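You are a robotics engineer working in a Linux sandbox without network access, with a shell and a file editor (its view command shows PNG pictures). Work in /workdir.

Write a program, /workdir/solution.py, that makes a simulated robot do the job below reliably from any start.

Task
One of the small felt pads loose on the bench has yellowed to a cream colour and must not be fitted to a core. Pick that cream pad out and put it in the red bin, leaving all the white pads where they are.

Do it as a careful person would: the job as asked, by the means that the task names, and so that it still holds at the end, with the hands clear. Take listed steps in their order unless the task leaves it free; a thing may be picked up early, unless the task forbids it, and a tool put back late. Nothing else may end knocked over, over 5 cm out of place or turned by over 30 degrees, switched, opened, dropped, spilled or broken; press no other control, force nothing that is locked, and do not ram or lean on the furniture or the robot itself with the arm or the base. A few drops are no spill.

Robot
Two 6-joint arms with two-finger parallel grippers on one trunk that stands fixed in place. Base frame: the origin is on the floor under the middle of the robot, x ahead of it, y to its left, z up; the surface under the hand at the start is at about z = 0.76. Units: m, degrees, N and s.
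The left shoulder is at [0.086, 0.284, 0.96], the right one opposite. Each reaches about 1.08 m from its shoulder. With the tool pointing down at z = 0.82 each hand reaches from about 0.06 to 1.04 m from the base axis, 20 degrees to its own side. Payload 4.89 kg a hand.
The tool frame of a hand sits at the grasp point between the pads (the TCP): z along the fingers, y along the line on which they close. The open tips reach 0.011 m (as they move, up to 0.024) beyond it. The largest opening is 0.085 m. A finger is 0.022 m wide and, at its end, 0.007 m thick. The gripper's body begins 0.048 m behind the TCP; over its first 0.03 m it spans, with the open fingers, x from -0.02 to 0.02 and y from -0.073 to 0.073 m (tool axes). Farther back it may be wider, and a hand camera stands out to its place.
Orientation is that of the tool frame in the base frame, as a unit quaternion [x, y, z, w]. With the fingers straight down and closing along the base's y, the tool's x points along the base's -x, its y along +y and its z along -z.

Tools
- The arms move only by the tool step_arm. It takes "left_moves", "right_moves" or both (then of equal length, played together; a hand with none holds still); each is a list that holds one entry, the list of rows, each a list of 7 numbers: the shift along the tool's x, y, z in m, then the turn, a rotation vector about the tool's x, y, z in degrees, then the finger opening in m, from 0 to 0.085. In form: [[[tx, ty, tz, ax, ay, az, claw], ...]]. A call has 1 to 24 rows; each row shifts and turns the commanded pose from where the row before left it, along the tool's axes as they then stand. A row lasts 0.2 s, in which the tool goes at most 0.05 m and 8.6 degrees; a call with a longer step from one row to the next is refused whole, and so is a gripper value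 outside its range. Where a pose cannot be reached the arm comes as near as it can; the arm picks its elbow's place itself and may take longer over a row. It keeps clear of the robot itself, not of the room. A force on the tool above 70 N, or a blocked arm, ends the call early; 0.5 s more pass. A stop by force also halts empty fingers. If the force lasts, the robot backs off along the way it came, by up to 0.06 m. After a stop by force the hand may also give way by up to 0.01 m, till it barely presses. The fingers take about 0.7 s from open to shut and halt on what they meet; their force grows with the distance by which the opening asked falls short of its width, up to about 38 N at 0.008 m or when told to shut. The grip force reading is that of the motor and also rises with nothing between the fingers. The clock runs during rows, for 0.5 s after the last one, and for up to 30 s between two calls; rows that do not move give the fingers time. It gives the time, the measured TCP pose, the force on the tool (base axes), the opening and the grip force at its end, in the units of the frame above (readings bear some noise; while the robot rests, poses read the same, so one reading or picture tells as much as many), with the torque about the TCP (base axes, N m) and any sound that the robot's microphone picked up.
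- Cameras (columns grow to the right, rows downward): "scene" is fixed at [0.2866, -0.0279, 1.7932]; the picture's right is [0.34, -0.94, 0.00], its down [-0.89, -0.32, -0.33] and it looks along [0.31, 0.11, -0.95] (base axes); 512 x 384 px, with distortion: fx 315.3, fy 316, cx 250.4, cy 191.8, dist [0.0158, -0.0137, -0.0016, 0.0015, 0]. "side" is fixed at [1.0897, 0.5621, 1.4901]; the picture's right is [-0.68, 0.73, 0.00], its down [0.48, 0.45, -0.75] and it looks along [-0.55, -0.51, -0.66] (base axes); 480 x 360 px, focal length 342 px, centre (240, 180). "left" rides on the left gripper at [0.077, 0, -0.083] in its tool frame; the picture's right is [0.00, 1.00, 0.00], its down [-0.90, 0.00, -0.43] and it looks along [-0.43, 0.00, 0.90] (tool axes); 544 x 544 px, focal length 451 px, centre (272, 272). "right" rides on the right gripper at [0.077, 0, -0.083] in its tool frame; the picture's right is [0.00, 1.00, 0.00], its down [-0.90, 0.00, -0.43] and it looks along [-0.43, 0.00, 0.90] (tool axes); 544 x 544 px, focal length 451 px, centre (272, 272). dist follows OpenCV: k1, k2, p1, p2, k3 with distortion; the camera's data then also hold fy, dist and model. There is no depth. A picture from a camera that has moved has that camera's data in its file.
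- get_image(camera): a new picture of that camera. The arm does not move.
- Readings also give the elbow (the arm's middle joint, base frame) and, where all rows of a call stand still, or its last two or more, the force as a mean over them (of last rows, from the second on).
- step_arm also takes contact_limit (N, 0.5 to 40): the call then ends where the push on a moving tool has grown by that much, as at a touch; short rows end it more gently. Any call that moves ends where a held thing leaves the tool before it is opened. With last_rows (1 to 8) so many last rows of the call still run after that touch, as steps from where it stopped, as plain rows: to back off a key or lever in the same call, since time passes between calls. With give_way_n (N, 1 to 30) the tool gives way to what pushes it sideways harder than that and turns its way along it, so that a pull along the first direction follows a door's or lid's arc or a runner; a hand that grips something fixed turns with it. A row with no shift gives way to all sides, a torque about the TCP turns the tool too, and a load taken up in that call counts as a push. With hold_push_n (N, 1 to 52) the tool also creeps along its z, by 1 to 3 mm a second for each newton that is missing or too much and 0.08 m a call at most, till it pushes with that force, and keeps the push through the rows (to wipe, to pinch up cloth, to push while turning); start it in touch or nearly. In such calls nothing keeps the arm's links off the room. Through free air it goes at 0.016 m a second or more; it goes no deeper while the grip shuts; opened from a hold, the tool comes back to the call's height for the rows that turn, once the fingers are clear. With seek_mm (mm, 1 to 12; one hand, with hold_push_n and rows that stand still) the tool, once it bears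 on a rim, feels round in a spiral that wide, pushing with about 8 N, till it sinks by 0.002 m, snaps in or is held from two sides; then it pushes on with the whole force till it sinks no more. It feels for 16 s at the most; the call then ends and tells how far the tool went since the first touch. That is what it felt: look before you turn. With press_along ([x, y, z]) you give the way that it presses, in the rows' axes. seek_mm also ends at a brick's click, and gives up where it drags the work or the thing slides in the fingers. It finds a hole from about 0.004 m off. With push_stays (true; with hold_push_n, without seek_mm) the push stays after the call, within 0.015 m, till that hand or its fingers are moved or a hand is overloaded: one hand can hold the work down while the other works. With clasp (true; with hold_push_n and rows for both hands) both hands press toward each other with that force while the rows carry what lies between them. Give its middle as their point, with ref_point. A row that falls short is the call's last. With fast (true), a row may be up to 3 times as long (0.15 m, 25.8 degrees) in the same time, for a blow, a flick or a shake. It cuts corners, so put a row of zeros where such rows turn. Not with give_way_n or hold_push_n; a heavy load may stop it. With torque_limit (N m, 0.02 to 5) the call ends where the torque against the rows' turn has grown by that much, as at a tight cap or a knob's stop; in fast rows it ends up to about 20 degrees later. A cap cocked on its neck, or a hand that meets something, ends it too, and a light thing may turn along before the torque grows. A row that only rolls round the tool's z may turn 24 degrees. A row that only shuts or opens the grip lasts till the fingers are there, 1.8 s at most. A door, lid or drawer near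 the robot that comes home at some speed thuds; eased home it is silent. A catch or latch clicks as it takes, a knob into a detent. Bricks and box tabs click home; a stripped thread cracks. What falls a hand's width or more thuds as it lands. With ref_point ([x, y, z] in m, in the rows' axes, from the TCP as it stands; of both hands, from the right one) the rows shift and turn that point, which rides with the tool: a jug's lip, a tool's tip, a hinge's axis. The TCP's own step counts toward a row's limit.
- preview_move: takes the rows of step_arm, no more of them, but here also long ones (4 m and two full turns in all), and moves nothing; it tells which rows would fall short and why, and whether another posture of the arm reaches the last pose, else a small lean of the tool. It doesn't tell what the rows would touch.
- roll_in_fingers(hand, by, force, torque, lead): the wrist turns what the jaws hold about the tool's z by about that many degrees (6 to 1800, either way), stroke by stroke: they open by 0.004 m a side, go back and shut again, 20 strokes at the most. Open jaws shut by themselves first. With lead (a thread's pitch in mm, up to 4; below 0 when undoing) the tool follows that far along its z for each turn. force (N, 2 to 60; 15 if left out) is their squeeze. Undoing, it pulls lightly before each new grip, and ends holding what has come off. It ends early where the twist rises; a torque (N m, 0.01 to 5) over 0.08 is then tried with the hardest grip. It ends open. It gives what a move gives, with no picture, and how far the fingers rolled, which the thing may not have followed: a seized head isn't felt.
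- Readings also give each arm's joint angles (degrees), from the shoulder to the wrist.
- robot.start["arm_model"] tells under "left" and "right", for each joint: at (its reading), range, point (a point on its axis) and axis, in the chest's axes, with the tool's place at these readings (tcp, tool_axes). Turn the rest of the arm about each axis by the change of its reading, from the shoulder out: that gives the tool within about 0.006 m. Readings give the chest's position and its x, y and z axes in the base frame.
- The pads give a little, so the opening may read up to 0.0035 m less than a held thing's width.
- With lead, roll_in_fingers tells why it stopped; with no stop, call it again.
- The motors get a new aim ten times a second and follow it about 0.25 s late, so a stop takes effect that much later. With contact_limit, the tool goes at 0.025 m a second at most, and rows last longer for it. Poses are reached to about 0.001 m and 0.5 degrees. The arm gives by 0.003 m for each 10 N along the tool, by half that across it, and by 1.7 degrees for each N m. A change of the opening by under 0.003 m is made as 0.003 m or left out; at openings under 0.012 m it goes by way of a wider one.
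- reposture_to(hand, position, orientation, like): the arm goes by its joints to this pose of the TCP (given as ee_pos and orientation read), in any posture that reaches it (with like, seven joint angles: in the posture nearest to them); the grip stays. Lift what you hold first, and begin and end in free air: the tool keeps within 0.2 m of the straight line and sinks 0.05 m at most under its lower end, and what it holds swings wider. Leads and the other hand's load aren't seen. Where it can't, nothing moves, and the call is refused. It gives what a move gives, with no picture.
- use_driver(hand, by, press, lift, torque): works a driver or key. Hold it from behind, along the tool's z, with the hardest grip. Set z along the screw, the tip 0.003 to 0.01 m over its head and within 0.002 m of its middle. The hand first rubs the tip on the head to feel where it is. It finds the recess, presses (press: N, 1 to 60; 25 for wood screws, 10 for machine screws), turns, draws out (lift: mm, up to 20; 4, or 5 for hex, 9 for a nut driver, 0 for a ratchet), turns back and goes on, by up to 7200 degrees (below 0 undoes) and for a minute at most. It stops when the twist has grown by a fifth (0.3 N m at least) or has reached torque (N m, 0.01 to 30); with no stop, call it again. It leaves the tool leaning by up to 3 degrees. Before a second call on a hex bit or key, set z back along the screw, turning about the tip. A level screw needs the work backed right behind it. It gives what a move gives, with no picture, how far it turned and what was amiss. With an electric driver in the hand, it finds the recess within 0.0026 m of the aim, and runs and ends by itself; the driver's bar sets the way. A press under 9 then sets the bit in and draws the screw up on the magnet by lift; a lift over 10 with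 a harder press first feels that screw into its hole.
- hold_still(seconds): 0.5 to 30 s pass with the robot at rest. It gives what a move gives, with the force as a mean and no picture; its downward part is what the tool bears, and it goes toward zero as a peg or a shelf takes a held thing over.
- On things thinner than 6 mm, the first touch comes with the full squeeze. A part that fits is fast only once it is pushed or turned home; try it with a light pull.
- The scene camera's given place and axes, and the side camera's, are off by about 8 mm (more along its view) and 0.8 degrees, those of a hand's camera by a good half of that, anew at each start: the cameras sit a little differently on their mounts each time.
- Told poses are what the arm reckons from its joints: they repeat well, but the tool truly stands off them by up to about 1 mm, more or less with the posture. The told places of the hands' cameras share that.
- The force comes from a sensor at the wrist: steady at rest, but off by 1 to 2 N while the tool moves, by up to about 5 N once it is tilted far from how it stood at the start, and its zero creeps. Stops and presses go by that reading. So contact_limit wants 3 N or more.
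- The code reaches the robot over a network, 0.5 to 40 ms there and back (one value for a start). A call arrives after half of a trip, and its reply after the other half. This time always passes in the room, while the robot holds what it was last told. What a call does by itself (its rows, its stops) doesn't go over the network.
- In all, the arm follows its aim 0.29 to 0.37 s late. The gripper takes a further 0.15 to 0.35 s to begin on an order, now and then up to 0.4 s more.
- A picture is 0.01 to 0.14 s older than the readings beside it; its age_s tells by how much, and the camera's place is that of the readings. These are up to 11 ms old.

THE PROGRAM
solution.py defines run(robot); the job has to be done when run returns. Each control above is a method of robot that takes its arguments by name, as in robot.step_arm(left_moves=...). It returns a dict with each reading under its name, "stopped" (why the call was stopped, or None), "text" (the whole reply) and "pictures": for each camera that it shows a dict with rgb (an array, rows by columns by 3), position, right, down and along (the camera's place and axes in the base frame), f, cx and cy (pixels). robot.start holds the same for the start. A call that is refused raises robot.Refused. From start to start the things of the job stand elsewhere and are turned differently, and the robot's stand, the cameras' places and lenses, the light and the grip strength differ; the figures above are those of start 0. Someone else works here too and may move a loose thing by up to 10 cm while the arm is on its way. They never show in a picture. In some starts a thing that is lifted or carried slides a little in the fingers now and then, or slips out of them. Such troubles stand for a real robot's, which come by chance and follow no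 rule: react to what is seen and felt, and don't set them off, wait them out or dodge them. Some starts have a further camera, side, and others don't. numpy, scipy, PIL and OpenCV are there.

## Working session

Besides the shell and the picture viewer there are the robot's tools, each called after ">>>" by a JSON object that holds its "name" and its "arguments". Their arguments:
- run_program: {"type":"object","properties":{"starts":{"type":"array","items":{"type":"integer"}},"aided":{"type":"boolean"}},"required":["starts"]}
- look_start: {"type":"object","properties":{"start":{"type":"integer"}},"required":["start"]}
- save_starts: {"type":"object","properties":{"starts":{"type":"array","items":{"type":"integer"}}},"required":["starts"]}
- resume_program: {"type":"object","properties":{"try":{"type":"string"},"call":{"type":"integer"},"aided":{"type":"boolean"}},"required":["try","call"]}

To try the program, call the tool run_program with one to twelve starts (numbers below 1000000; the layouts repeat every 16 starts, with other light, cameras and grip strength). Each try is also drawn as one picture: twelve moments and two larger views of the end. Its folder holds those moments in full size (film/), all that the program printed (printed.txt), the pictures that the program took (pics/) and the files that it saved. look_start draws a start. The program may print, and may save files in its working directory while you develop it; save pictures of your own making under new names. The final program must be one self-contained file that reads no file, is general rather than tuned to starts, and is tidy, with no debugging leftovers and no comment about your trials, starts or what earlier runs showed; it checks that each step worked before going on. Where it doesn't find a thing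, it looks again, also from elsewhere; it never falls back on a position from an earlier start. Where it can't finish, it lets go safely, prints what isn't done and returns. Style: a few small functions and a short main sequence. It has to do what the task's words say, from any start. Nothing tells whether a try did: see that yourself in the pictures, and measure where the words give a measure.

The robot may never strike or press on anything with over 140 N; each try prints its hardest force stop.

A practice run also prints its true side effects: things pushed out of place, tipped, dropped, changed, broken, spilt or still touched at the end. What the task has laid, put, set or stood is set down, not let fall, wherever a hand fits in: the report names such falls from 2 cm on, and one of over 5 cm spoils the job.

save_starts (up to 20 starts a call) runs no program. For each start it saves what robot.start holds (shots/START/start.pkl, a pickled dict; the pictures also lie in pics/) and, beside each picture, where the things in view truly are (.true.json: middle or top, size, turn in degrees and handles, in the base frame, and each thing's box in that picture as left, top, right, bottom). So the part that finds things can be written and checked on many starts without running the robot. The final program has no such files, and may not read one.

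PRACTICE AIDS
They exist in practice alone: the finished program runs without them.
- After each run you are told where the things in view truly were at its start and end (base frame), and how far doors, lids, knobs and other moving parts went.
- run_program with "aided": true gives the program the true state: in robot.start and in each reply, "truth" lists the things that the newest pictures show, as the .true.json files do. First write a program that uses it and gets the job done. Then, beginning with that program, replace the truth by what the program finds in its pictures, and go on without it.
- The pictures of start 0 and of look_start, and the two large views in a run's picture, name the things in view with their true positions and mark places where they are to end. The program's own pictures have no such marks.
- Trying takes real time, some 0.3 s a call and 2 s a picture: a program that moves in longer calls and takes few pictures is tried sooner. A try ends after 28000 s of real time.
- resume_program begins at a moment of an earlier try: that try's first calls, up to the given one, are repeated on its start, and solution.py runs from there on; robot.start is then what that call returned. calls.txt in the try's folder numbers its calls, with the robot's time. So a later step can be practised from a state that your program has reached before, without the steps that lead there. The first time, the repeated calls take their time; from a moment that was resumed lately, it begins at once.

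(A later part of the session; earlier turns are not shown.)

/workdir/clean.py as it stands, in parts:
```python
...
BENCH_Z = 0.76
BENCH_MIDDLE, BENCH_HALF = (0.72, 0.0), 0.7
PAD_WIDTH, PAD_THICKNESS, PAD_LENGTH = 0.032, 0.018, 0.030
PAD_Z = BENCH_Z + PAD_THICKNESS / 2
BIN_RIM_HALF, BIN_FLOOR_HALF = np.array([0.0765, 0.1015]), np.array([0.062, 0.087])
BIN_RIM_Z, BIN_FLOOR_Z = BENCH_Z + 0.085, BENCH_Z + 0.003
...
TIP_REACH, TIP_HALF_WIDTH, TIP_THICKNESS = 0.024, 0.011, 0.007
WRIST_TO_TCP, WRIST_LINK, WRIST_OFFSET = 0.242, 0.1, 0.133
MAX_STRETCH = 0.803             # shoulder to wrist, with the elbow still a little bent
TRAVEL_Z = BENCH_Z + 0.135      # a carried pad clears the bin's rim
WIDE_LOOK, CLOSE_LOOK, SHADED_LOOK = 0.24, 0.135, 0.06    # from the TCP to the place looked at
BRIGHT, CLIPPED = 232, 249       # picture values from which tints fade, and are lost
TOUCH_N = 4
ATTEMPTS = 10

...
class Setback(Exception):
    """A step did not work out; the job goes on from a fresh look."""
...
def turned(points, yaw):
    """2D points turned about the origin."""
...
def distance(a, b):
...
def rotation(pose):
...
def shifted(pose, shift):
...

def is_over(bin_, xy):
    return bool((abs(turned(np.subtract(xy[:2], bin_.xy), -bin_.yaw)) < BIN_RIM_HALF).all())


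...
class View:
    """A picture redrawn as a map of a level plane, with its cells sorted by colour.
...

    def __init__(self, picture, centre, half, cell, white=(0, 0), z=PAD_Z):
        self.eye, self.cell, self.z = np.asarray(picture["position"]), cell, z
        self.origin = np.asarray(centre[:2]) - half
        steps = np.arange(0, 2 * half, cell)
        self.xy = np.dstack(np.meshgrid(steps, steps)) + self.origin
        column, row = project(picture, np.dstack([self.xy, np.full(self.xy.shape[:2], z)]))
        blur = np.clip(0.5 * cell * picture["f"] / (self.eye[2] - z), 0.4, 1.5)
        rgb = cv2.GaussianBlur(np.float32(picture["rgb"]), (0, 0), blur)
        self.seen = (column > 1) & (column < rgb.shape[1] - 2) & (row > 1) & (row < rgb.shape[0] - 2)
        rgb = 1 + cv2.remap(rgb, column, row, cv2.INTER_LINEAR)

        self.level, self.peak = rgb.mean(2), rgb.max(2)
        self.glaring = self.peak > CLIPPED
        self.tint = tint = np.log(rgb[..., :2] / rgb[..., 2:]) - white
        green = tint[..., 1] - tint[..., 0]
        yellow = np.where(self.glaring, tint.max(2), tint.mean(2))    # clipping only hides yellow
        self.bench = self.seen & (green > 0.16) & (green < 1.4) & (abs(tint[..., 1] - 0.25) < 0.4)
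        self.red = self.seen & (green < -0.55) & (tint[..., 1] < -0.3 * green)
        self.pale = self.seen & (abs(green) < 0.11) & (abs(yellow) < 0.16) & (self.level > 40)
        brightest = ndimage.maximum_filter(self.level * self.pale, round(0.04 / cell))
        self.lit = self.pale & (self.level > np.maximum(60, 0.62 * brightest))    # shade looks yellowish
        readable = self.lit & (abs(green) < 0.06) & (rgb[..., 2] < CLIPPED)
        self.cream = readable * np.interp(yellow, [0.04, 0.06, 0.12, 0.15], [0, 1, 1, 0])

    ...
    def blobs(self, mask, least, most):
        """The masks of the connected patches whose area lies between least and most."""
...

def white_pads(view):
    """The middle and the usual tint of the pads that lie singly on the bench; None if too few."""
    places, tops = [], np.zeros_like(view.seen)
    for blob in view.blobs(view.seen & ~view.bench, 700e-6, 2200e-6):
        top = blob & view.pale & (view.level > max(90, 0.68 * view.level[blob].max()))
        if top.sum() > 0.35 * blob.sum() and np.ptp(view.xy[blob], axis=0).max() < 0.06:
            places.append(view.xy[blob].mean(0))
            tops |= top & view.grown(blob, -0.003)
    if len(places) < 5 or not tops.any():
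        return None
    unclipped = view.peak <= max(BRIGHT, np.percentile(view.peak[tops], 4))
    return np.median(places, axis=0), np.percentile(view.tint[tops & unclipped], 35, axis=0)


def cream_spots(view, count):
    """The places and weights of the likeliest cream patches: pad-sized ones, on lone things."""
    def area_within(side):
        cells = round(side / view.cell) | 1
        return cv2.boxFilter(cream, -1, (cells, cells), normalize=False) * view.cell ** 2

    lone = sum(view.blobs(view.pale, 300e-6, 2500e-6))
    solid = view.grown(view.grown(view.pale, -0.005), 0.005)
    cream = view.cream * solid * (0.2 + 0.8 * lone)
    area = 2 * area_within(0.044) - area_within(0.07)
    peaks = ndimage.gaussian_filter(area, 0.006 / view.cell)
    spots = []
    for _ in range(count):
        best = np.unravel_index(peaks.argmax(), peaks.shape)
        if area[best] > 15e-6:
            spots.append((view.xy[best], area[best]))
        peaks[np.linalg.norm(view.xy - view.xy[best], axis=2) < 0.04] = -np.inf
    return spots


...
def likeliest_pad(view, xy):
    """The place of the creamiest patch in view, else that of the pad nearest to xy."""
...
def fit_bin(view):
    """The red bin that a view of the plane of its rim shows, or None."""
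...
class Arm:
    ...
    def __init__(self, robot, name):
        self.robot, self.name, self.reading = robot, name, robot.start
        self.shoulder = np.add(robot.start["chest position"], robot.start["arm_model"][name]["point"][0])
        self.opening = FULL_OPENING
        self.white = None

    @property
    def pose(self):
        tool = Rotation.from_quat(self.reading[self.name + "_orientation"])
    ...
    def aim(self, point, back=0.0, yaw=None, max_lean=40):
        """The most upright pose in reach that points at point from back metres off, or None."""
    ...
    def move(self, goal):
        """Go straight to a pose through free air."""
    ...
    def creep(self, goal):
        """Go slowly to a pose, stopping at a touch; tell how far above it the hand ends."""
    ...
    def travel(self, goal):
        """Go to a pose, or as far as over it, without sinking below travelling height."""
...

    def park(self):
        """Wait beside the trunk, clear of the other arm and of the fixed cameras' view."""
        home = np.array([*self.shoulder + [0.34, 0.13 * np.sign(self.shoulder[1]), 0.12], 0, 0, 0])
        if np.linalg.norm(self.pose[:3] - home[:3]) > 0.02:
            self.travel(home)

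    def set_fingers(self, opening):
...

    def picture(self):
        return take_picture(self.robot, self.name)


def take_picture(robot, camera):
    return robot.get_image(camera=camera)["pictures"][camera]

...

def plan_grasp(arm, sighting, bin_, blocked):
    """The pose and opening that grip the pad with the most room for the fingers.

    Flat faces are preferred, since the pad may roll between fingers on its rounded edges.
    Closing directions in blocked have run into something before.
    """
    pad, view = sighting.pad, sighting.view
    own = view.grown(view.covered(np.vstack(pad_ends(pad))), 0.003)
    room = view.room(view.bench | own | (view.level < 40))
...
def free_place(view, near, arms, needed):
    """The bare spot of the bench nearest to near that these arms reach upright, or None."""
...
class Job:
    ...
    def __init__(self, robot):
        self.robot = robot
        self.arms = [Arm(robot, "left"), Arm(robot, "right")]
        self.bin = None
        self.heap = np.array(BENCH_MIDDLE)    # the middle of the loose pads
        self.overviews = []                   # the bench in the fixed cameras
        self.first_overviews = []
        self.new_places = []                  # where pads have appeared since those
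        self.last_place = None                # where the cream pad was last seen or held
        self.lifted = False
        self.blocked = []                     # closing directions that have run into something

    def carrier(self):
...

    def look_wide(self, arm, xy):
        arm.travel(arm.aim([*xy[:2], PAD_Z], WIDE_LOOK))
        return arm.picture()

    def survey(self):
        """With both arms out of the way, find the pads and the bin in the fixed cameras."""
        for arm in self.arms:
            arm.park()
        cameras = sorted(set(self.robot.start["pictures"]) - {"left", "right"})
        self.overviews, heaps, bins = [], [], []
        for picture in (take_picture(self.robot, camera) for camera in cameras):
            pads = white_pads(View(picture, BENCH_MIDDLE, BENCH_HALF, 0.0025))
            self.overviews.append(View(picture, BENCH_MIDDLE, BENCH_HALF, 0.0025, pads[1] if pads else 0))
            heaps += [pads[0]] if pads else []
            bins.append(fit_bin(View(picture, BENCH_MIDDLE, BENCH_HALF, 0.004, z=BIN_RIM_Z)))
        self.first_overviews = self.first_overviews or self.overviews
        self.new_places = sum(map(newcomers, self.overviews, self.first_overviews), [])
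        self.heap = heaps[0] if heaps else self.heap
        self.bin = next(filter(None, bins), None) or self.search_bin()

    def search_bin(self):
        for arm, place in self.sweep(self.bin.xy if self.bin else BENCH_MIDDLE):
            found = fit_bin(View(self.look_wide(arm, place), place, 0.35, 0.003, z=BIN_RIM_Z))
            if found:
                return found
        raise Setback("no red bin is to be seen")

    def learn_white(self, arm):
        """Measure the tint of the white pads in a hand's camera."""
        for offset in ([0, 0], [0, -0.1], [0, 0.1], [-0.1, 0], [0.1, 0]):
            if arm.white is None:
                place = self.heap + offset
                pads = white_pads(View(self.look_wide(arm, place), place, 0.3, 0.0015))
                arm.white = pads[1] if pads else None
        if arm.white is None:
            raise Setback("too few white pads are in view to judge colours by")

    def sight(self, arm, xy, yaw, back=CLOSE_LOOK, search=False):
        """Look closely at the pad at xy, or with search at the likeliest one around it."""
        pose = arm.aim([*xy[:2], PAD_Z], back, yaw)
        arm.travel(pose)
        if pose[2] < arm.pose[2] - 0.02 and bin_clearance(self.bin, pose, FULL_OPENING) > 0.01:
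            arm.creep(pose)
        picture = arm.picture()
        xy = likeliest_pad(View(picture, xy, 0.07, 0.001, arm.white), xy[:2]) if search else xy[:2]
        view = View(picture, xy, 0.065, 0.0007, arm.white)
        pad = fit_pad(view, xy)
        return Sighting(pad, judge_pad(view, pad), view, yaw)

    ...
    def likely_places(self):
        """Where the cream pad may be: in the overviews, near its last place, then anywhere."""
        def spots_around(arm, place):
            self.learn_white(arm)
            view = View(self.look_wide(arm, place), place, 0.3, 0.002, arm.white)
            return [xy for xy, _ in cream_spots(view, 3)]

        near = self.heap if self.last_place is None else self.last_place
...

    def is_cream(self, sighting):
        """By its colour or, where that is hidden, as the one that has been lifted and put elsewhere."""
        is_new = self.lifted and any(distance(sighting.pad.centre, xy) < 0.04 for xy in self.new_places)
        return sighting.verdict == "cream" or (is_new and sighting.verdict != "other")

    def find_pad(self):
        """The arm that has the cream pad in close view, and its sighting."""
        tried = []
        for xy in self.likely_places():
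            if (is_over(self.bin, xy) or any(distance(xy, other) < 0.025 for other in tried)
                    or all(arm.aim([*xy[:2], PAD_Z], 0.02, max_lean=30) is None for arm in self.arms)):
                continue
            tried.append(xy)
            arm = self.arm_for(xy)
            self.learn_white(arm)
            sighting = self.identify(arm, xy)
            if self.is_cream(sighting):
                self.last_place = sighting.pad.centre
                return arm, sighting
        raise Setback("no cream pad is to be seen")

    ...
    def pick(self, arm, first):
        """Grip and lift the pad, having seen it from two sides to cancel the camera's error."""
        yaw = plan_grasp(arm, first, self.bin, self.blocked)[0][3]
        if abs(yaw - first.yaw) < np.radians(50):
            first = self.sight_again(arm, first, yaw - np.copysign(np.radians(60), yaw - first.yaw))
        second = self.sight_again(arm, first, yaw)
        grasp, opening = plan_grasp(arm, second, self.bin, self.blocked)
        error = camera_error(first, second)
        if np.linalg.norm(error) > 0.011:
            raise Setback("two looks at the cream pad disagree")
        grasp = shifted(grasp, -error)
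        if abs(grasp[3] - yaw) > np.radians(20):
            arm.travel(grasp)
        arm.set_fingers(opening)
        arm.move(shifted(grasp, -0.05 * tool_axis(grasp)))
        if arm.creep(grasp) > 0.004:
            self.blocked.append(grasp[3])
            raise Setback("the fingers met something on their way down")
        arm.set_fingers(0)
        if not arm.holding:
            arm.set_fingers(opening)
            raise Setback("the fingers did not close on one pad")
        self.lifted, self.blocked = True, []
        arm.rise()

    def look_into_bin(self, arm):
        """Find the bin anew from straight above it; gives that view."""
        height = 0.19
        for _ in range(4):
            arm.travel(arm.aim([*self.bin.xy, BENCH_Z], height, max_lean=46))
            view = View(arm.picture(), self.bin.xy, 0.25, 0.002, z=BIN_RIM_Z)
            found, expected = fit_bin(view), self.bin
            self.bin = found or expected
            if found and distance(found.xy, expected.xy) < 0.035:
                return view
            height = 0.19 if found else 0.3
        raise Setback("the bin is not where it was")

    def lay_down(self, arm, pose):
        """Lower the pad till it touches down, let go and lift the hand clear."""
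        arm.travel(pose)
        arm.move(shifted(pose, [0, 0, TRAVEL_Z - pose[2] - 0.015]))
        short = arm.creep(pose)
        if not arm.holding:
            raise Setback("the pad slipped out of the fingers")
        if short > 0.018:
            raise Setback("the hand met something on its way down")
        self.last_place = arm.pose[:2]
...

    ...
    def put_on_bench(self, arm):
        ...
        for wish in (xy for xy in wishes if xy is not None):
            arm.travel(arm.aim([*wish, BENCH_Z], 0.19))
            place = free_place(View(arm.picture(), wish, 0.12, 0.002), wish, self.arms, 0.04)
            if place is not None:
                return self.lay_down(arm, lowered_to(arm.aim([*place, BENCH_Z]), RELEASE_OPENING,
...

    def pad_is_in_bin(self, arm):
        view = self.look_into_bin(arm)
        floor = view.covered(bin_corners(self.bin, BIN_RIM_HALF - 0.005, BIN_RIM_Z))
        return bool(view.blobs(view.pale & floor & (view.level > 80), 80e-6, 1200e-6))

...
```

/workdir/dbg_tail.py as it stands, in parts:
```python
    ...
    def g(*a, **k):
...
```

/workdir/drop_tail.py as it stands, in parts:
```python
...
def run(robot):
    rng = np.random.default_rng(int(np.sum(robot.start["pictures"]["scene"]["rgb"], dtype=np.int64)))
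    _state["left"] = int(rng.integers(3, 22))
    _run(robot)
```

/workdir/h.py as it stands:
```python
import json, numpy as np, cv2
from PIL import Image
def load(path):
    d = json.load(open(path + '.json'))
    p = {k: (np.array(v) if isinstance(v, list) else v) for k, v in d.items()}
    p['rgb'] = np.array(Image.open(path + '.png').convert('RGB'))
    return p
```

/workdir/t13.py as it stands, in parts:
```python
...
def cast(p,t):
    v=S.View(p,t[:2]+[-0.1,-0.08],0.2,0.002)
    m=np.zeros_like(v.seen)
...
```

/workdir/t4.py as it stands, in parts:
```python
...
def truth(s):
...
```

```bash
cd /workdir && python - <<'E'
s=open('clean.py').read()
def rep(a,b):
    global s
    assert s.count(a)==1,a
    s=s.replace(a,b)
# A: colour casts
rep('''BRIGHT, CLIPPED = 232, 249       # picture values from which tints fade, and are lost
''','''BRIGHT, CLIPPED = 232, 249      # picture values from which tints fade, and are lost
CASTS = [(0, 0), (0.05, -0.05), (-0.05, 0.05), (0.1, 0.1), (-0.1, -0.1)]    # guesses at white's tint
''')
rep('''WRIST_TO_TCP,''' + ''' WRIST_LINK, WRIST_OFFSET = 0.242, 0.1, 0.133
''','''CAMERA_IN_TOOL = (0.077, 0, -0.083)
WRIST_TO_TCP, WRIST_LINK, WRIST_OFFSET = 0.242, 0.1, 0.133
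''')
rep('''    def __init__(self, picture, centre, half, cell, white=(0, 0), z=PAD_Z):
''','''    def __init__(self, picture, centre, half, cell, white, z=PAD_Z):
''')
rep('''        self.tint = tint = np.log(rgb[..., :2] / rgb[..., 2:]) - white
''','''        self.tint = np.log(rgb[..., :2] / rgb[..., 2:])
        tint = self.tint - white
''')
rep('''def white_pads(view):
    """The middle''','''def single_pads(view):
    """The middle''')
rep('''def cream_spots(view, count):''','''def white_pads(picture, centre, half, cell):
    """The middle and the tint of the white pads, whatever the camera's colour cast; or None."""
    for cast in CASTS:
        rough = single_pads(View(picture, centre, half, cell, cast))
        if rough:
            return single_pads(View(picture, centre, half, cell, rough[1])) or rough
    return None


def cream_spots(view, count):''')
rep('''        self.white = None

    @property
    def pose''','''        self.white, self.knows_white = CASTS[0], False

    @property
    def pose''')
rep('''    def picture(self):
        return take_picture(self.robot, self.name)
''','''    def picture(self):
        return take_picture(self.robot, self.name)

    def view(self, centre, half, cell, z=PAD_Z):
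        return View(self.picture(), centre, half, cell, self.white, z)
''')
rep('''    def look_wide(self, arm, xy):
        arm.travel(arm.aim([*xy[:2], PAD_Z], WIDE_LOOK))
        return arm.picture()

''','')
rep('''    def park(self):''','''    def hover(self, xy, height):
        """Point the fingers and the camera at a place on the bench from some way off."""
        self.travel(self.aim([*xy[:2], PAD_Z], height, max_lean=46))

    def park(self):''')
rep('''            pads = white_pads(View(picture, BENCH_MIDDLE, BENCH_HALF, 0.0025))
            self.overviews.append(View(picture, BENCH_MIDDLE, BENCH_HALF, 0.0025, pads[1] if pads else 0))
            heaps += [pads[0]] if pads else []
            bins.append(fit_bin(View(picture, BENCH_MIDDLE, BENCH_HALF, 0.004, z=BIN_RIM_Z)))
''','''            heap, white = white_pads(picture, BENCH_MIDDLE, BENCH_HALF, 0.0025) or (None, CASTS[0])
            self.overviews.append(View(picture, BENCH_MIDDLE, BENCH_HALF, 0.0025, white))
            heaps += [] if heap is None else [heap]
            bins.append(fit_bin(View(picture, BENCH_MIDDLE, BENCH_HALF, 0.004, white, BIN_RIM_Z)))
''')
rep('''            found = fit_bin(View(self.look_wide(arm, place), place, 0.35, 0.003, z=BIN_RIM_Z))
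''','''            arm.hover(place, WIDE_LOOK)
            found = fit_bin(arm.view(place, 0.35, 0.003, BIN_RIM_Z))
''')
rep('''        for offset in ([0, 0], [0, -0.1], [0, 0.1], [-0.1, 0], [0.1, 0]):
            if arm.white is None:
                place = self.heap + offset
                pads = white_pads(View(self.look_wide(arm, place), place, 0.3, 0.0015))
                arm.white = pads[1] if pads else None
        if arm.white is None:
            raise Setback("too few white pads are in view to judge colours by")
''','''        if arm.knows_white:
            return
        for place in self.heap + [[0, 0], [0, -0.1], [0, 0.1], [-0.1, 0], [0.1, 0]]:
            arm.hover(place, WIDE_LOOK)
            pads = white_pads(arm.picture(), place, 0.3, 0.0015)
            if pads:
                arm.white, arm.knows_white = pads[1], True
                return
        raise Setback("too few white pads are in view to judge colours by")
''')
rep('''            view = View(self.look_wide(arm, place), place, 0.3, 0.002, arm.white)
            return [xy for xy, _ in cream_spots(view, 3)]
''','''            arm.hover(place, WIDE_LOOK)
            return [xy for xy, _ in cream_spots(arm.view(place, 0.3, 0.002), 3)]
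''')
rep('''        height = 0.19
        for _ in range(4):
            arm.travel(arm.aim([*self.bin.xy, BENCH_Z], height, max_lean=46))
            view = View(arm.picture(), self.bin.xy, 0.25, 0.002, z=BIN_RIM_Z)
''','''        height = CARRYING_LOOK
        for _ in range(4):
            arm.hover(self.bin.xy, height)
            view = arm.view(self.bin.xy, 0.25, 0.002, BIN_RIM_Z)
''')
rep('''            height = 0.19 if found else 0.3
''','''            height = CARRYING_LOOK if found else 0.29
''')
rep('''            arm.travel(arm.aim([*wish, BENCH_Z], 0.19))
            place = free_place(View(arm.picture(), wish, 0.12, 0.002), wish, self.arms, 0.04)
''','''            arm.hover(wish, CARRYING_LOOK)
            place = free_place(arm.view(wish, 0.12, 0.002), wish, self.arms, 0.04)
''')
rep('''WIDE_LOOK, CLOSE_LOOK, SHADED_LOOK = 0.24, 0.135, 0.06    # from the TCP to the place looked at
''','''WIDE_LOOK, CARRYING_LOOK = 0.24, 0.18    # from the TCP to the place looked at
CLOSE_LOOK, SHADED_LOOK = 0.135, 0.06
''')
rep('''    def pad_is_in_bin(self, arm):
''','''    def pad_is_in_bin(self, arm):
        self.learn_white(arm)
''')
# B: look past the bin
rep('''def is_over(bin_, xy):
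    return bool((abs(turned(np.subtract(xy[:2], bin_.xy), -bin_.yaw)) < BIN_RIM_HALF).all())
''','''def is_over(bin_, xy, margin=0.0):
    return bool((abs(turned(np.subtract(xy[:2], bin_.xy), -bin_.yaw)) < BIN_RIM_HALF + margin).all())
''')
rep('''def plan_grasp(arm, sighting, bin_, blocked):''','''def plan_look(arm, xy, yaw, back, bin_):
    """The pose for a close look at a pad, moved aside where the bin's rim would hide it."""
    away = (xy - bin_.xy) / distance(xy, bin_.xy)
    for aside in (0, 0.02, 0.04, 0.055):
        pose = arm.aim([*xy + aside * away, PAD_Z], back, yaw)
        if pose is None:
            raise Setback(f"a pad lies beyond the {arm.name} hand's reach")
        sight = rotation(pose).apply(CAMERA_IN_TOOL) + pose[:3] - [*xy, PAD_Z]
        if not is_over(bin_, xy + sight[:2] * (BIN_RIM_Z - PAD_Z) / sight[2], margin=0.025):
            break
    return pose


def plan_grasp(arm, sighting, bin_, blocked):''')
rep('''        pose = arm.aim([*xy[:2], PAD_Z], back, yaw)
        arm.travel(pose)
        if pose[2]''','''        xy = xy[:2]
        pose = plan_look(arm, xy, yaw, back, self.bin)
        arm.travel(pose)
        if pose[2]''')
rep('''        xy = likeliest_pad(View(picture, xy, 0.07, 0.001, arm.white), xy[:2]) if search else xy[:2]
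''','''        if search:
            xy = likeliest_pad(View(picture, xy, 0.07, 0.001, arm.white), xy)
''')
# C: shallow grip when hemmed in
rep('''        if arm.creep(grasp) > 0.004:
            self.blocked.append(grasp[3])
            raise Setback("the fingers met something on their way down")
        arm.set_fingers(0)
''','''        self.overhang = arm.creep(grasp)
        if self.overhang > 0.004:
            self.blocked.append(grasp[3])
            if len(self.blocked) < 3 or self.overhang > 0.018:
                raise Setback("the fingers met something on their way down")
            arm.move(shifted(arm.pose, [0, 0, 0.002]))    # hemmed in: take it by its top
        arm.set_fingers(0)
''')
rep('''        if short > 0.018:
''','''        if short > 0.018 + self.overhang:
''')
rep('''        self.lifted = False
''','''        self.lifted = False
        self.overhang = 0.0                   # how far the held pad hangs below the finger tips
''')
open('clean.py','w').write(s)
E
sed -i 's/S.white_pads(S.View(\(p,t\[:2\]+\[-0.13,-0.09\],0.3,0.0015\)))/S.white_pads(\1)/' t12.py t7.py
sed -i 's/0.2,0.002)/0.2,0.002,0)/' t13.py
cat t10.py; grep -n "View(" clean.py
```

```text
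import pickle
from h import *
import clean as S
from t4 import truth
from multiprocessing import Pool
def one(s):
    st=pickle.load(open(f'shots/{s}/start.pkl','rb')); t=truth(s%16)
    hints=[]; heap=None
    for c in ['scene','side']:
        p=st['pictures'].get(c)
        if p is None: continue
        pads=S.white_pads(S.View(p,S.BENCH_MIDDLE,S.BENCH_HALF,0.0025))
        v=S.View(p,S.BENCH_MIDDLE,S.BENCH_HALF,0.0025,pads[1] if pads else 0)
        if pads and heap is None: heap=pads[0]
        hints+=S.cream_spots(v,6)
    near=heap if heap is not None else S.BENCH_MIDDLE
    hints.sort(key=lambda spot: -spot[1] / (1 + (S.distance(spot[0], near) / 0.15) ** 2))
    r=next((i for i,h in enumerate(hints) if S.distance(h[0],t)<0.045),None)
    p=st['pictures']['left']; pads=S.white_pads(S.View(p,(0.8,0.2),0.3,0.0015)); r2='nw'; a=None
    if pads:
        sp=S.cream_spots(S.View(p,(0.8,0.2),0.3,0.002,pads[1]),3)
        r2=next((i for i,h in enumerate(sp) if S.distance(h[0],t)<0.03),None); a=[round(h[1]*1e6) for h in sp]
    return s,r,heap is not None,[(np.round(h[0],2).tolist(),round(h[1]*1e6)) for h in hints[:3]],r2,a
with Pool(2) as P: R=P.map(one,list(range(16))+list(range(100,120))+list(range(300,400)))
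for r in R:
    if r[1]!=0 or r[4] not in (0,'nw') or not r[2]: print(r)
228:        rough = single_pads(View(picture, centre, half, cell, cast))
230:            return single_pads(View(picture, centre, half, cell, rough[1])) or rough
484:        return View(self.picture(), centre, half, cell, self.white, z)
616:            self.overviews.append(View(picture, BENCH_MIDDLE, BENCH_HALF, 0.0025, white))
618:            bins.append(fit_bin(View(picture, BENCH_MIDDLE, BENCH_HALF, 0.004, white, BIN_RIM_Z)))
653:            xy = likeliest_pad(View(picture, xy, 0.07, 0.001, arm.white), xy)
654:        view = View(picture, xy, 0.065, 0.0007, arm.white)
```

```bash
cd /workdir && cat > t10.py <<'E'
import pickle, sys, json, glob
from h import *
import clean as S
from t4 import truth
from multiprocessing import Pool
EXTRA=len(sys.argv)>1
def recast(p,rng):
    if not EXTRA: return p
    p=dict(p); g=np.exp(rng.normal(0,0.05,3)); clipped=p['rgb']>=254
    p['rgb']=np.uint8(np.clip(p['rgb']*g/g.min()*0.97,0,255)); return p
def truebin(s):
    for f in glob.glob(f'shots/{s}/pics/*.true.json'):
        for th in json.load(open(f))['things']:
            if th['name']=='reject bin': return th
def one(s):
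    st=pickle.load(open(f'shots/{s}/start.pkl','rb')); t=truth(s%16); rng=np.random.default_rng(s)
    hints=[]; heap=None; bins=[]; nw=0
    for c in ['scene','side']:
        p=st['pictures'].get(c)
        if p is None: continue
        p=recast(p,rng)
        h,w=S.white_pads(p,S.BENCH_MIDDLE,S.BENCH_HALF,0.0025) or (None,(0,0))
        nw+=h is None
        v=S.View(p,S.BENCH_MIDDLE,S.BENCH_HALF,0.0025,w)
        if heap is None: heap=h
        hints+=S.cream_spots(v,6)
        b=S.fit_bin(S.View(p,S.BENCH_MIDDLE,S.BENCH_HALF,0.004,w,S.BIN_RIM_Z)); tb=truebin(s)
        bins.append(None if b is None or tb is None else round(S.distance(b.xy,tb['centre']),3))
    near=heap if heap is not None else S.BENCH_MIDDLE
    hints.sort(key=lambda spot: -spot[1] / (1 + (S.distance(spot[0], near) / 0.15) ** 2))
    r=next((i for i,h in enumerate(hints) if S.distance(h[0],t)<0.045),None)
    p=recast(st['pictures']['left'],rng); pads=S.white_pads(p,(0.8,0.2),0.3,0.0015); r2='nw'; a=None
    if pads:
        sp=S.cream_spots(S.View(p,(0.8,0.2),0.3,0.002,pads[1]),3)
        r2=next((i for i,h in enumerate(sp) if S.distance(h[0],t)<0.03),None); a=[round(h[1]*1e6) for h in sp]
    return s,r,nw,bins,r2,a
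with Pool(2) as P: R=P.map(one,list(range(16))+list(range(100,120))+list(range(300,400)))
import collections
print(collections.Counter(r[1] for r in R), collections.Counter(r[4] for r in R), 'no white',collections.Counter(r[2] for r in R))
print('bin none',sum(all(b is None for b in r[3]) for r in R),'max err',max(b for r in R for b in r[3] if b is not None))
for r in R:
    if r[1]!=0 or r[4] not in (0,) or r[2]: print(r)
E
time python t10.py; python t10.py x | head -40
```

```text
Counter({0: 136}) Counter({0: 126, 'nw': 9, 2: 1}) no white Counter({0: 118, 1: 18})
bin none 0 max err 0.036
(10, 0, 0, [0.014, 0.019], 'nw', None)
(11, 0, 0, [0.021, 0.021], 'nw', None)
(101, 0, 1, [0.011, 0.029], 0, [931, 28])
(103, 0, 1, [0.008, 0.006], 0, [601])
(111, 0, 0, [0.01, 0.005], 'nw', None)
(112, 0, 1, [0.014, 0.01], 0, [1006])
(119, 0, 0, [0.013, 0.011], 'nw', None)
(302, 0, 0, [0.015, 0.024], 'nw', None)
(307, 0, 1, [0.006, 0.014], 0, [852])
(309, 0, 1, [0.021, 0.003], 0, [901])
(315, 0, 1, [0.023, 0.005], 0, [930])
(325, 0, 1, [0.021, 0.015], 0, [153])
(335, 0, 1, [0.027, 0.024], 0, [733, 54])
(342, 0, 1, [0.015, 0.004], 0, [459])
(345, 0, 1, [0.025, 0.012], 0, [924])
(346, 0, 0, [0.014, 0.011], 'nw', None)
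(353, 0, 1, [0.018, 0.012], 0, [984, 18])
(362, 0, 1, [0.025, 0.016], 'nw', None)
(364, 0, 1, [0.013, 0.011], 0, [869])
(367, 0, 1, [0.02, 0.008], 0, [113])
(370, 0, 1, [0.019, 0.012], 0, [933])
(372, 0, 0, [0.006, 0.012], 'nw', None)
(375, 0, 1, [0.006, 0.002], 0, [951])
(388, 0, 1, [0.015, 0.02], 0, [870])
(391, 0, 1, [0.013, 0.004], 0, [995])
(394, 0, 0, [0.02, 0.016], 'nw', None)
(398, 0, 0, [0.017, 0.002], 2, [154, 64, 44])
Counter({0: 131, 3: 2, 6: 1, 2: 1, 1: 1}) Counter({0: 123, 'nw': 11, None: 1, 2: 1}) no white Counter({0: 107, 1: 29})
bin none 0 max err 0.036
(2, 0, 0, [0.024, 0.018], 'nw', None)
(3, 0, 1, [0.009, 0.007], 0, [947])
(8, 0, 1, [0.021, 0.003], 0, [829, 33])
(10, 0, 1, [0.014, 0.02], 'nw', None)
(11, 0, 0, [0.021, 0.021], 'nw', None)
(12, 6, 1, [0.003, 0.004], 0, [866])
(13, 0, 1, [0.011, 0.019], 0, [930])
(102, 2, 0, [0.014, 0.007], None, [56])
(103, 3, 1, [0.008, 0.007], 0, [720])
(107, 0, 1, [0.017, 0.005], 0, [807])
(111, 0, 0, [0.01, 0.005], 'nw', None)
(112, 0, 1, [0.014, 0.014], 0, [1001])
(119, 0, 0, [0.013, 0.002], 'nw', None)
(302, 0, 0, [0.015, 0.028], 'nw', None)
(307, 0, 1, [0.007, 0.014], 0, [838])
(309, 0, 1, [0.021, 0.004], 0, [905])
(315, 0, 1, [0.026, 0.003], 0, [941])
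(325, 0, 1, [0.023, 0.014], 0, [100, 84, 16])
(335, 1, 1, [0.027, 0.024], 0, [663, 56])
(342, 0, 1, [0.015, 0.013], 0, [442])
(343, 0, 1, [0.017, 0.006], 0, [875, 58])
(345, 0, 1, [0.025, 0.012], 0, [932, 18])
(346, 0, 1, [0.017, 0.013], 'nw', None)
(353, 0, 1, [0.018, 0.012], 0, [961, 68, 26])
(356, 0, 1, [0.014, 0.014], 0, [857, 55])
(361, 0, 1, [0.004, 0.008], 0, [753, 24])
(362, 0, 1, [0.025, 0.011], 'nw', None)
(364, 0, 1, [0.013, 0.012], 0, [865])
(367, 0, 1, [0.02, 0.008], 0, [109])
(370, 0, 1, [0.019, 0.011], 0, [929])
(372, 0, 0, [0.006, 0.014], 'nw', None)
(382, 0, 1, [0.026, 0.012], 0, [877, 55])
(383, 0, 1, [0.005, 0.009], 0, [916, 106])
(388, 3, 1, [0.014, 0.021], 0, [860])
(391, 0, 1, [0.012, 0.001], 0, [992])
(393, 0, 1, [0.004, 0.016], 0, [905])
(394, 0, 0, [0.023, 0.016], 'nw', None)
(398, 0, 0, [0.019, 0.002], 2, [173, 67, 35])
real	0m48.780s
user	1m29.497s
sys	0m6.097s
```

```bash
cd /workdir && cat > t14.py <<'E'
import pickle, sys, collections
from h import *
import clean as S
from t4 import truth
from multiprocessing import Pool
def one(s):
    st=pickle.load(open(f'shots/{s}/start.pkl','rb')); t=truth(s%16); out={}
    for c in ['scene','side']:
        p=st['pictures'].get(c)
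        if p is None: out[c]='absent'; continue
        h,w=S.white_pads(p,S.BENCH_MIDDLE,S.BENCH_HALF,0.0025) or (None,(0,0))
        v=S.View(p,S.BENCH_MIDDLE,S.BENCH_HALF,0.0025,w); near=S.BENCH_MIDDLE if h is None else h
        hints=S.cream_spots(v,6); hints.sort(key=lambda spot: -spot[1] / (1 + (S.distance(spot[0], near) / 0.15) ** 2))
        out[c]=(h is not None, next((i for i,h in enumerate(hints) if S.distance(h[0],t)<0.045),None))
        out[c+'h']=None if h is None else np.round(h-t[:2],2)
    return s,out
with Pool(2) as P: R=P.map(one,list(range(16))+list(range(100,120))+list(range(300,400)))
for c in ('scene','side'):
    print(c,collections.Counter(o[c] for s,o in R))
    H=np.array([o[c+'h'] for s,o in R if o.get(c+'h') is not None]); print(H.min(0),H.max(0))
print([(s,o['scene']) for s,o in R if o['scene']!=(True,0)])
E
python t14.py
```

```text
scene Counter({(True, 0): 135, (True, None): 1})
[-0.17 -0.15] [-0.08 -0.05]
side Counter({(True, 0): 115, (False, 0): 12, (False, None): 4, (True, None): 2, (False, 5): 1, (True, 1): 1, (False, 3): 1})
[-0.17 -0.18] [-0.09  0.01]
[(312, (True, None))]
```

```bash
cd /workdir && cat clean.py dbg_tail.py drop_tail.py > solution.py && python -c "import solution"
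```

```text
(no output)
```

>>> {"name": "run_program", "arguments": {"starts": [400,402,406,407]}}

```text
start 400: the program ran to its end; ended at 1083 s after 603 calls; force stops 0; side effects: pad was dropped, not set down; reservoir pad was let fall 14 cm into its place; picture: runs/016_start400/film.png
truly, at the start (base frame, m): reservoir pad middle [0.912, 0.246, 0.769], turned -119.0 degrees; reject bin middle [0.507, -0.175, 0.802], turned -52.0 degrees; reservoir pad middle [0.75, 0.29, 0.775], turned -90.0 degrees; reservoir pad middle [0.74, 0.24, 0.769], turned -90.0 degrees; reservoir pad middle [0.752, 0.182, 0.769], turned 35.0 degrees; reservoir pad middle [0.788, 0.217, 0.769], turned 100.0 degrees; reservoir pad middle [0.812, 0.276, 0.769], turned -46.0 degrees; reservoir pad middle [0.829, 0.305, 0.769], turned -30.0 degrees; wick sleeve middle [0.797, 0.405, 0.773], turned -102.0 degrees; reservoir pad middle [0.75, 0.13, 0.769], turned -90.0 degrees; wick sleeve middle [0.798, 0.41, 0.773], turned -104.0 degrees; reservoir pad middle [0.832, 0.342, 0.769], turned 5.0 degrees; reservoir pad middle [0.805, 0.168, 0.769], turned 60.0 degrees; reservoir pad middle [0.835, 0.208, 0.769], turned 20.0 degrees; reservoir pad middle [0.852, 0.266, 0.769], turned -18.0 degrees; wick sleeve middle [0.801, 0.419, 0.77], turned -105.0 degrees
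truly, at the end (base frame, m): reservoir pad middle [0.578, -0.077, 0.769], turned 128.0 degrees; reject bin middle [0.507, -0.175, 0.802], turned -52.0 degrees; bench scale tare button middle [0.624, -0.485, 0.779], slid to -0.0 (shut 0.0, open 0.002); batch card middle [0.66, -0.63, 0.761], turned -86.0 degrees
truly, parts that move: bench scale tare button slides from 0 (shut) to 2 (open) mm: -0 at the start, -0 to -0 on the way, -0 at the end
87, 0.775] y96 U a0
other [0.784, -0.695, 0.815] y133 U a0
other [0.976, -0.66, 0.769] y87 a525
other [0.983, -0.724, 0.769] y86 a493
other [0.983, -0.702, 0.769] y87 a514
Setback: no cream pad is to be seen
other [0.58, -0.074, 0.769] y176 a606
other [0.018, 0.549, 0.791] y-179 U a0
other [0.627, -0.377, 0.809] y87 a3
other [0.644, -0.472, 0.809] y90 a0
other [0.698, -0.397, 0.809] y83 a7
other [0.717, -0.449, 0.809] y96 a27
other [0.665, -0.387, 0.809] y77 a0
other [0.607, -0.384, 0.809] y87 a17
other [0.963, 0.274, 0.815] y-4 U a0
other [0.978, 0.288, 0.815] y-14 U a0
other [1.06, -0.42, 0.769] y90 a535
other [0.744, -0.392, 0.815] y91 U a0
other [0.757, -0.411, 0.809] y-6 a0
other [0.639, 0.184, 0.775] y199 U a0
other [0.785, -0.696, 0.815] y-49 U a0
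other [0.98, -0.66, 0.769] y88 a478
other [0.984, -0.724, 0.769] y84 a566
Setback: no cream pad is to be seen
other [0.58, -0.074, 0.769] y176 a607
other [0.615, -0.636, 0.775] y46 U a0
other [0.029, -0.618, 0.775] y83 U a0
Setback: the right hand fell short of its goal
other [0.579, -0.075, 0.769] y176 a609
other [0.678, -0.586, 0.775] y41 U a0
other [0.61, -0.645, 0.775] y46 U a0
other [0.63, -0.372, 0.809] y93 a0
other [0.629, -0.477, 0.809] y91 a76
other [0.704, -0.395, 0.809] y69 a0
other [0.717, -0.453, 0.809] y97 a0
other [0.607, -0.387, 0.801] y90 a23
other [0.614, -0.372, 0.809] y90 a0
other [0.962, 0.275, 0.815] y-4 U a0
other [0.97, 0.285, 0.815] y-13 U a0
other [1.06, -0.421, 0.769] y90 a542
other [0.755, -0.408, 0.809] y-17 a0
upright [0.75, 0.287, 0.775] y-79 U a0
other [0.785, -0.694, 0.815] y-43 U a0
other [0.979, -0.672, 0.769] y81 a574
other [0.985, -0.724, 0.769] y85 a527
other [0.975, -0.732, 0.769] y80 a467
Setback: no cream pad is to be seen
other [0.58, -0.075, 0.769] y166 a600
other [0.679, -0.566, 0.775] y-46 U a0
other [0.745, -0.624, 0.775] y8 U a0
other [0.638, -0.395, 0.809] y82 a0
other [0.577, -0.078, 0.769] y130 a620
other [0.627, -0.488, 0.809] y80 a522
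other [0.705, -0.39, 0.809] y77 a0
other [0.716, -0.454, 0.809] y99 a0
other [0.605, -0.387, 0.809] y90 a23
other [0.968, 0.285, 0.815] y-14 U a0
other [0.962, 0.276, 0.815] y-0 U a0
other [1.06, -0.421, 0.769] y88 a542
other [0.756, -0.404, 0.809] y-0 a0
upright [0.75, 0.287, 0.775] y-80 U a0
other [0.787, -0.695, 0.815] y139 U a0
other [0.978, -0.66, 0.769] y87 a500
other [0.984, -0.724, 0.769] y83 a528
other [0.975, -0.644, 0.769] y96 a520
Setback: no cream pad is to be seen
Not done: the cream pad is not in the red bin.

start 402: the program ran to its end; ended at 85 s after 53 calls; force stops 0; side effects: none; picture: runs/016_start402/film.png
truly, at the start (base frame, m): reservoir pad middle [0.912, 0.196, 0.769], turned -119.0 degrees; reject bin middle [0.56, -0.213, 0.802], turned 164.0 degrees; reservoir pad middle [0.74, 0.19, 0.769], turned -90.0 degrees; reservoir pad middle [0.75, 0.24, 0.775], turned -90.0 degrees; reservoir pad middle [0.752, 0.132, 0.769], turned 35.0 degrees; reservoir pad middle [0.75, 0.08, 0.769], turned -90.0 degrees; bench scale tare button middle [0.624, -0.535, 0.779], slid to -0.0 (shut 0.0, open 0.002); bench scale middle [0.71, -0.48, 0.769], turned -90.0 degrees; reservoir pad middle [0.788, 0.167, 0.769], turned 100.0 degrees; reservoir pad middle [0.76, 0.03, 0.769], turned -90.0 degrees; reservoir pad middle [0.805, 0.118, 0.769], turned 60.0 degrees; reservoir pad middle [0.812, 0.226, 0.769], turned -46.0 degrees; reservoir pad middle [0.74, -0.03, 0.769], turned -90.0 degrees; reservoir pad middle [0.835, 0.158, 0.769], turned 20.0 degrees; reservoir pad middle [0.818, 0.065, 0.769], turned 130.0 degrees; reservoir pad middle [0.829, 0.255, 0.769], turned -30.0 degrees
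truly, at the end (base frame, m): reservoir pad middle [0.563, -0.213, 0.772], turned 98.0 degrees; reject bin middle [0.56, -0.213, 0.802], turned 164.0 degrees; bench scale tare button middle [0.624, -0.535, 0.779], slid to -0.0 (shut 0.0, open 0.002); batch card middle [0.66, -0.68, 0.761], turned -86.0 degrees; bench scale middle [0.71, -0.48, 0.769], turned -90.0 degrees
truly, parts that move: bench scale tare button slides from 0 (shut) to 2 (open) mm: -0 at the start, -0 to -0 on the way, -0 at the end
cream [0.912, 0.197, 0.769] y61 a925
cream [0.912, 0.195, 0.769] y61 a918
creep left [0.913, 0.196, 0.786] short 0.001 y61 w0.051
DROP at [0.67, -0.078, 0.933]
Setback: the held thing left the tool
cream [0.67, -0.078, 0.769] y161 a209
glaring [0.67, -0.078, 0.769] y161 a150
glaring [0.669, -0.079, 0.769] y-19 a151
creep right [0.669, -0.084, 0.786] short 0.000 y71 w0.038
creep right [0.561, -0.213, 0.788] short 0.001 y7 w0.015 touch
The cream pad is in the red bin.

start 406: the program ran to its end; ended at 137 s after 80 calls; force stops 0; side effects: none; picture: runs/016_start406/film.png
truly, at the start (base frame, m): reservoir pad middle [0.912, 0.247, 0.769], turned -119.0 degrees; reject bin middle [0.626, -0.146, 0.802], turned 130.0 degrees; reservoir pad middle [0.75, 0.29, 0.775], turned -90.0 degrees; wick sleeve middle [0.797, 0.406, 0.773], turned -102.0 degrees; wick sleeve middle [0.798, 0.411, 0.773], turned -104.0 degrees; wick sleeve middle [0.801, 0.42, 0.77], turned -105.0 degrees; wick sleeve middle [0.797, 0.426, 0.766], turned -14.0 degrees; wick sleeve middle [0.797, 0.442, 0.765], turned -50.0 degrees; wick sleeve middle [0.79, 0.494, 0.776], turned 18.0 degrees; wick sleeve middle [0.811, 0.414, 0.768], turned -56.0 degrees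; wick sleeve middle [0.808, 0.427, 0.768], turned -23.0 degrees; wick sleeve middle [0.802, 0.427, 0.765], turned -15.0 degrees; reservoir pad middle [0.74, 0.24, 0.769], turned -90.0 degrees; wick sleeve middle [0.812, 0.404, 0.765], turned -45.0 degrees; wick sleeve middle [0.806, 0.449, 0.768], turned -31.0 degrees; wick sleeve middle [0.81, 0.448, 0.769], turned -13.0 degrees
truly, at the end (base frame, m): reservoir pad middle [0.641, -0.132, 0.772], turned -140.0 degrees; reject bin middle [0.626, -0.146, 0.802], turned 130.0 degrees; bench scale tare button middle [0.624, -0.485, 0.779], slid to -0.0 (shut 0.0, open 0.002); batch card middle [0.66, -0.63, 0.761], turned -86.0 degrees
truly, parts that move: bench scale tare button slides from 0 (shut) to 2 (open) mm: -0 at the start, -0 to -0 on the way, -0 at the end
cream [0.913, 0.251, 0.769] y60 a951
cream [0.909, 0.25, 0.769] y60 a915
creep left [0.912, 0.247, 0.786] short 0.001 y60 w0.050
DROP at [0.78, 0.06, 0.921]
Setback: the held thing left the tool
cream [0.773, 0.054, 0.769] y71 a762
cream [0.773, 0.052, 0.769] y67 a707
cream [0.77, 0.058, 0.769] y164 a808
creep right [0.772, 0.051, 0.786] short 0.014 y-16 w0.036 touch
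Setback: the fingers met something on their way down
cream [0.773, 0.053, 0.769] y69 a766
cream [0.774, 0.052, 0.769] y70 a721
cream [0.771, 0.056, 0.769] y164 a834
creep right [0.769, 0.052, 0.786] short 0.014 y74 w0.038 touch
Setback: the fingers met something on their way down
cream [0.774, 0.053, 0.769] y69 a773
cream [0.774, 0.051, 0.769] y69 a729
cream [0.771, 0.057, 0.769] y164 a818
creep right [0.772, 0.05, 0.786] short 0.014 y-16 w0.036 touch
creep right [0.635, -0.143, 0.788] short 0.021 y-49 w0.009 touch
The cream pad is in the red bin.

start 407: the program ran to its end; ended at 82 s after 47 calls; force stops 0; side effects: none; picture: runs/016_start407/film.png
truly, at the start (base frame, m): reservoir pad middle [0.912, 0.247, 0.769], turned -119.0 degrees; reject bin middle [0.831, -0.134, 0.802], turned -82.0 degrees; reservoir pad middle [0.75, 0.29, 0.775], turned -90.0 degrees; reservoir pad middle [0.74, 0.24, 0.769], turned -90.0 degrees; wick sleeve middle [0.797, 0.406, 0.773], turned -102.0 degrees; wick sleeve middle [0.798, 0.411, 0.773], turned -104.0 degrees; wick sleeve middle [0.801, 0.42, 0.77], turned -105.0 degrees; wick sleeve middle [0.797, 0.426, 0.766], turned -14.0 degrees; wick sleeve middle [0.811, 0.414, 0.768], turned -56.0 degrees; wick sleeve middle [0.808, 0.427, 0.768], turned -23.0 degrees; wick sleeve middle [0.802, 0.427, 0.765], turned -15.0 degrees; wick sleeve middle [0.812, 0.404, 0.765], turned -45.0 degrees; reservoir pad middle [0.812, 0.276, 0.769], turned -46.0 degrees; wick sleeve middle [0.797, 0.442, 0.765], turned -50.0 degrees; wick sleeve middle [0.794, 0.446, 0.765], turned -50.0 degrees; wick sleeve middle [0.801, 0.439, 0.765], turned -50.0 degrees
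truly, at the end (base frame, m): reservoir pad middle [0.842, -0.135, 0.772], turned -175.0 degrees; reject bin middle [0.831, -0.134, 0.802], turned -82.0 degrees; bench scale tare button middle [0.624, -0.485, 0.779], slid to -0.0 (shut 0.0, open 0.002); batch card middle [0.66, -0.63, 0.761], turned -86.0 degrees
truly, parts that move: bench scale tare button slides from 0 (shut) to 2 (open) mm: -0 at the start, -0 to -0 on the way, -0 at the end
cream [0.908, 0.246, 0.769] y61 a935
cream [0.911, 0.244, 0.769] y60 a915
creep left [0.91, 0.247, 0.786] short -0.000 y60 w0.051
DROP at [0.676, 0.253, 0.933]
Setback: the held thing left the tool
cream [0.696, 0.255, 0.769] y43 a899
cream [0.687, 0.253, 0.769] y41 a913
creep right [0.688, 0.252, 0.789] short 0.000 y131 w0.052
creep right [0.841, -0.13, 0.788] short 0.004 y95 w0.016 touch
The cream pad is in the red bin.
```

```bash
cd /workdir && python - <<'E'
from h import *
import clean as S, pickle
for s in (0,3,10,15):
    st=pickle.load(open(f'shots/{s}/start.pkl','rb'))
    v=S.View(st['pictures']['scene'],S.BENCH_MIDDLE,S.BENCH_HALF,0.0025,(0,0))
    b=max(v.blobs(v.bench,0.05,5),key=np.sum); print(s,np.percentile(v.xy[b],[0.2,99.8],axis=0).round(2).tolist())
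E
python - <<'E'
import os,sys; os.chdir('/workdir'); sys.path.insert(0,'.')
s=open('clean.py').read()
def rep(a,b):
    global s
    assert s.count(a)==1,a
    s=s.replace(a,b)
rep('''BENCH_MIDDLE, BENCH_HALF = (0.72, 0.0), 0.7
''','''BENCH_MIDDLE, BENCH_HALF, BENCH_FRONT_X = (0.72, 0.0), 0.7, 0.3
''')
rep('''        tried = []
        for xy in self.likely_places():
            if (is_over(self.bin, xy) or any(distance(xy, other) < 0.025 for other in tried)
                    or all(arm.aim([*xy[:2], PAD_Z], 0.02, max_lean=30) is None for arm in self.arms)):
                continue
''','''        tried = []
        for xy in filter(self.is_accessible, self.likely_places()):
            if any(distance(xy, other) < 0.025 for other in tried):
                continue
''')
rep('''    def is_cream(self, sighting):''','''    def is_accessible(self, xy):
        in_reach = any(arm.aim([*xy[:2], PAD_Z], 0.02, max_lean=30) is not None for arm in self.arms)
        return in_reach and xy[0] > BENCH_FRONT_X and not is_over(self.bin, xy)

    def is_cream(self, sighting):''')
open('clean.py','w').write(s)
E
sed -i 's/int(rng.integers(3, 22))/int(rng.integers(1, 4))/' drop_tail.py; cat clean.py dbg_tail.py drop_tail.py > solution.py
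```

```text
0 [[0.14, -0.68], [1.38, 0.7]]
3 [[0.21, -0.68], [1.32, 0.51]]
10 [[0.03, -0.7], [1.1, 0.7]]
15 [[0.16, -0.7], [1.08, 0.69]]
```

>>> {"name": "save_starts", "arguments": {"starts": [410,411,412,413,414,415,416,417,418,419,420,421,422,423,424,425,426,427,428,429]}}

```text
shots/410: start.pkl, pics/000_scene.true.json, pics/000_right.true.json, pics/000_left.true.json, pics/000_side.true.json
shots/411: start.pkl, pics/000_scene.true.json, pics/000_right.true.json, pics/000_left.true.json, pics/000_side.true.json
shots/412: start.pkl, pics/000_scene.true.json, pics/000_right.true.json, pics/000_left.true.json, pics/000_side.true.json
shots/413: start.pkl, pics/000_scene.true.json, pics/000_right.true.json, pics/000_left.true.json, pics/000_side.true.json
shots/414: start.pkl, pics/000_scene.true.json, pics/000_right.true.json, pics/000_left.true.json, pics/000_side.true.json
shots/415: start.pkl, pics/000_scene.true.json, pics/000_right.true.json, pics/000_left.true.json, pics/000_side.true.json
shots/416: start.pkl, pics/000_scene.true.json, pics/000_right.true.json, pics/000_left.true.json, pics/000_side.true.json
shots/417: start.pkl, pics/000_scene.true.json, pics/000_right.true.json, pics/000_left.true.json, pics/000_side.true.json
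shots/418: start.pkl, pics/000_scene.true.json, pics/000_right.true.json, pics/000_left.true.json, pics/000_side.true.json
shots/419: start.pkl, pics/000_scene.true.json, pics/000_right.true.json, pics/000_left.true.json, pics/000_side.true.json
shots/420: start.pkl, pics/000_scene.true.json, pics/000_right.true.json, pics/000_left.true.json, pics/000_side.true.json
shots/421: start.pkl, pics/000_scene.true.json, pics/000_right.true.json, pics/000_left.true.json, pics/000_side.true.json
shots/422: start.pkl, pics/000_scene.true.json, pics/000_right.true.json, pics/000_left.true.json, pics/000_side.true.json
shots/423: start.pkl, pics/000_scene.true.json, pics/000_right.true.json, pics/000_left.true.json, pics/000_side.true.json
shots/424: start.pkl, pics/000_scene.true.json, pics/000_right.true.json, pics/000_left.true.json, pics/000_side.true.json
shots/425: start.pkl, pics/000_scene.true.json, pics/000_right.true.json, pics/000_left.true.json, pics/000_side.true.json
shots/426: start.pkl, pics/000_scene.true.json, pics/000_right.true.json, pics/000_left.true.json, pics/000_side.true.json
shots/427: start.pkl, pics/000_scene.true.json, pics/000_right.true.json, pics/000_left.true.json, pics/000_side.true.json
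shots/428: start.pkl, pics/000_scene.true.json, pics/000_right.true.json, pics/000_left.true.json, pics/000_side.true.json
shots/429: start.pkl, pics/000_scene.true.json, pics/000_right.true.json, pics/000_left.true.json, pics/000_side.true.json
```

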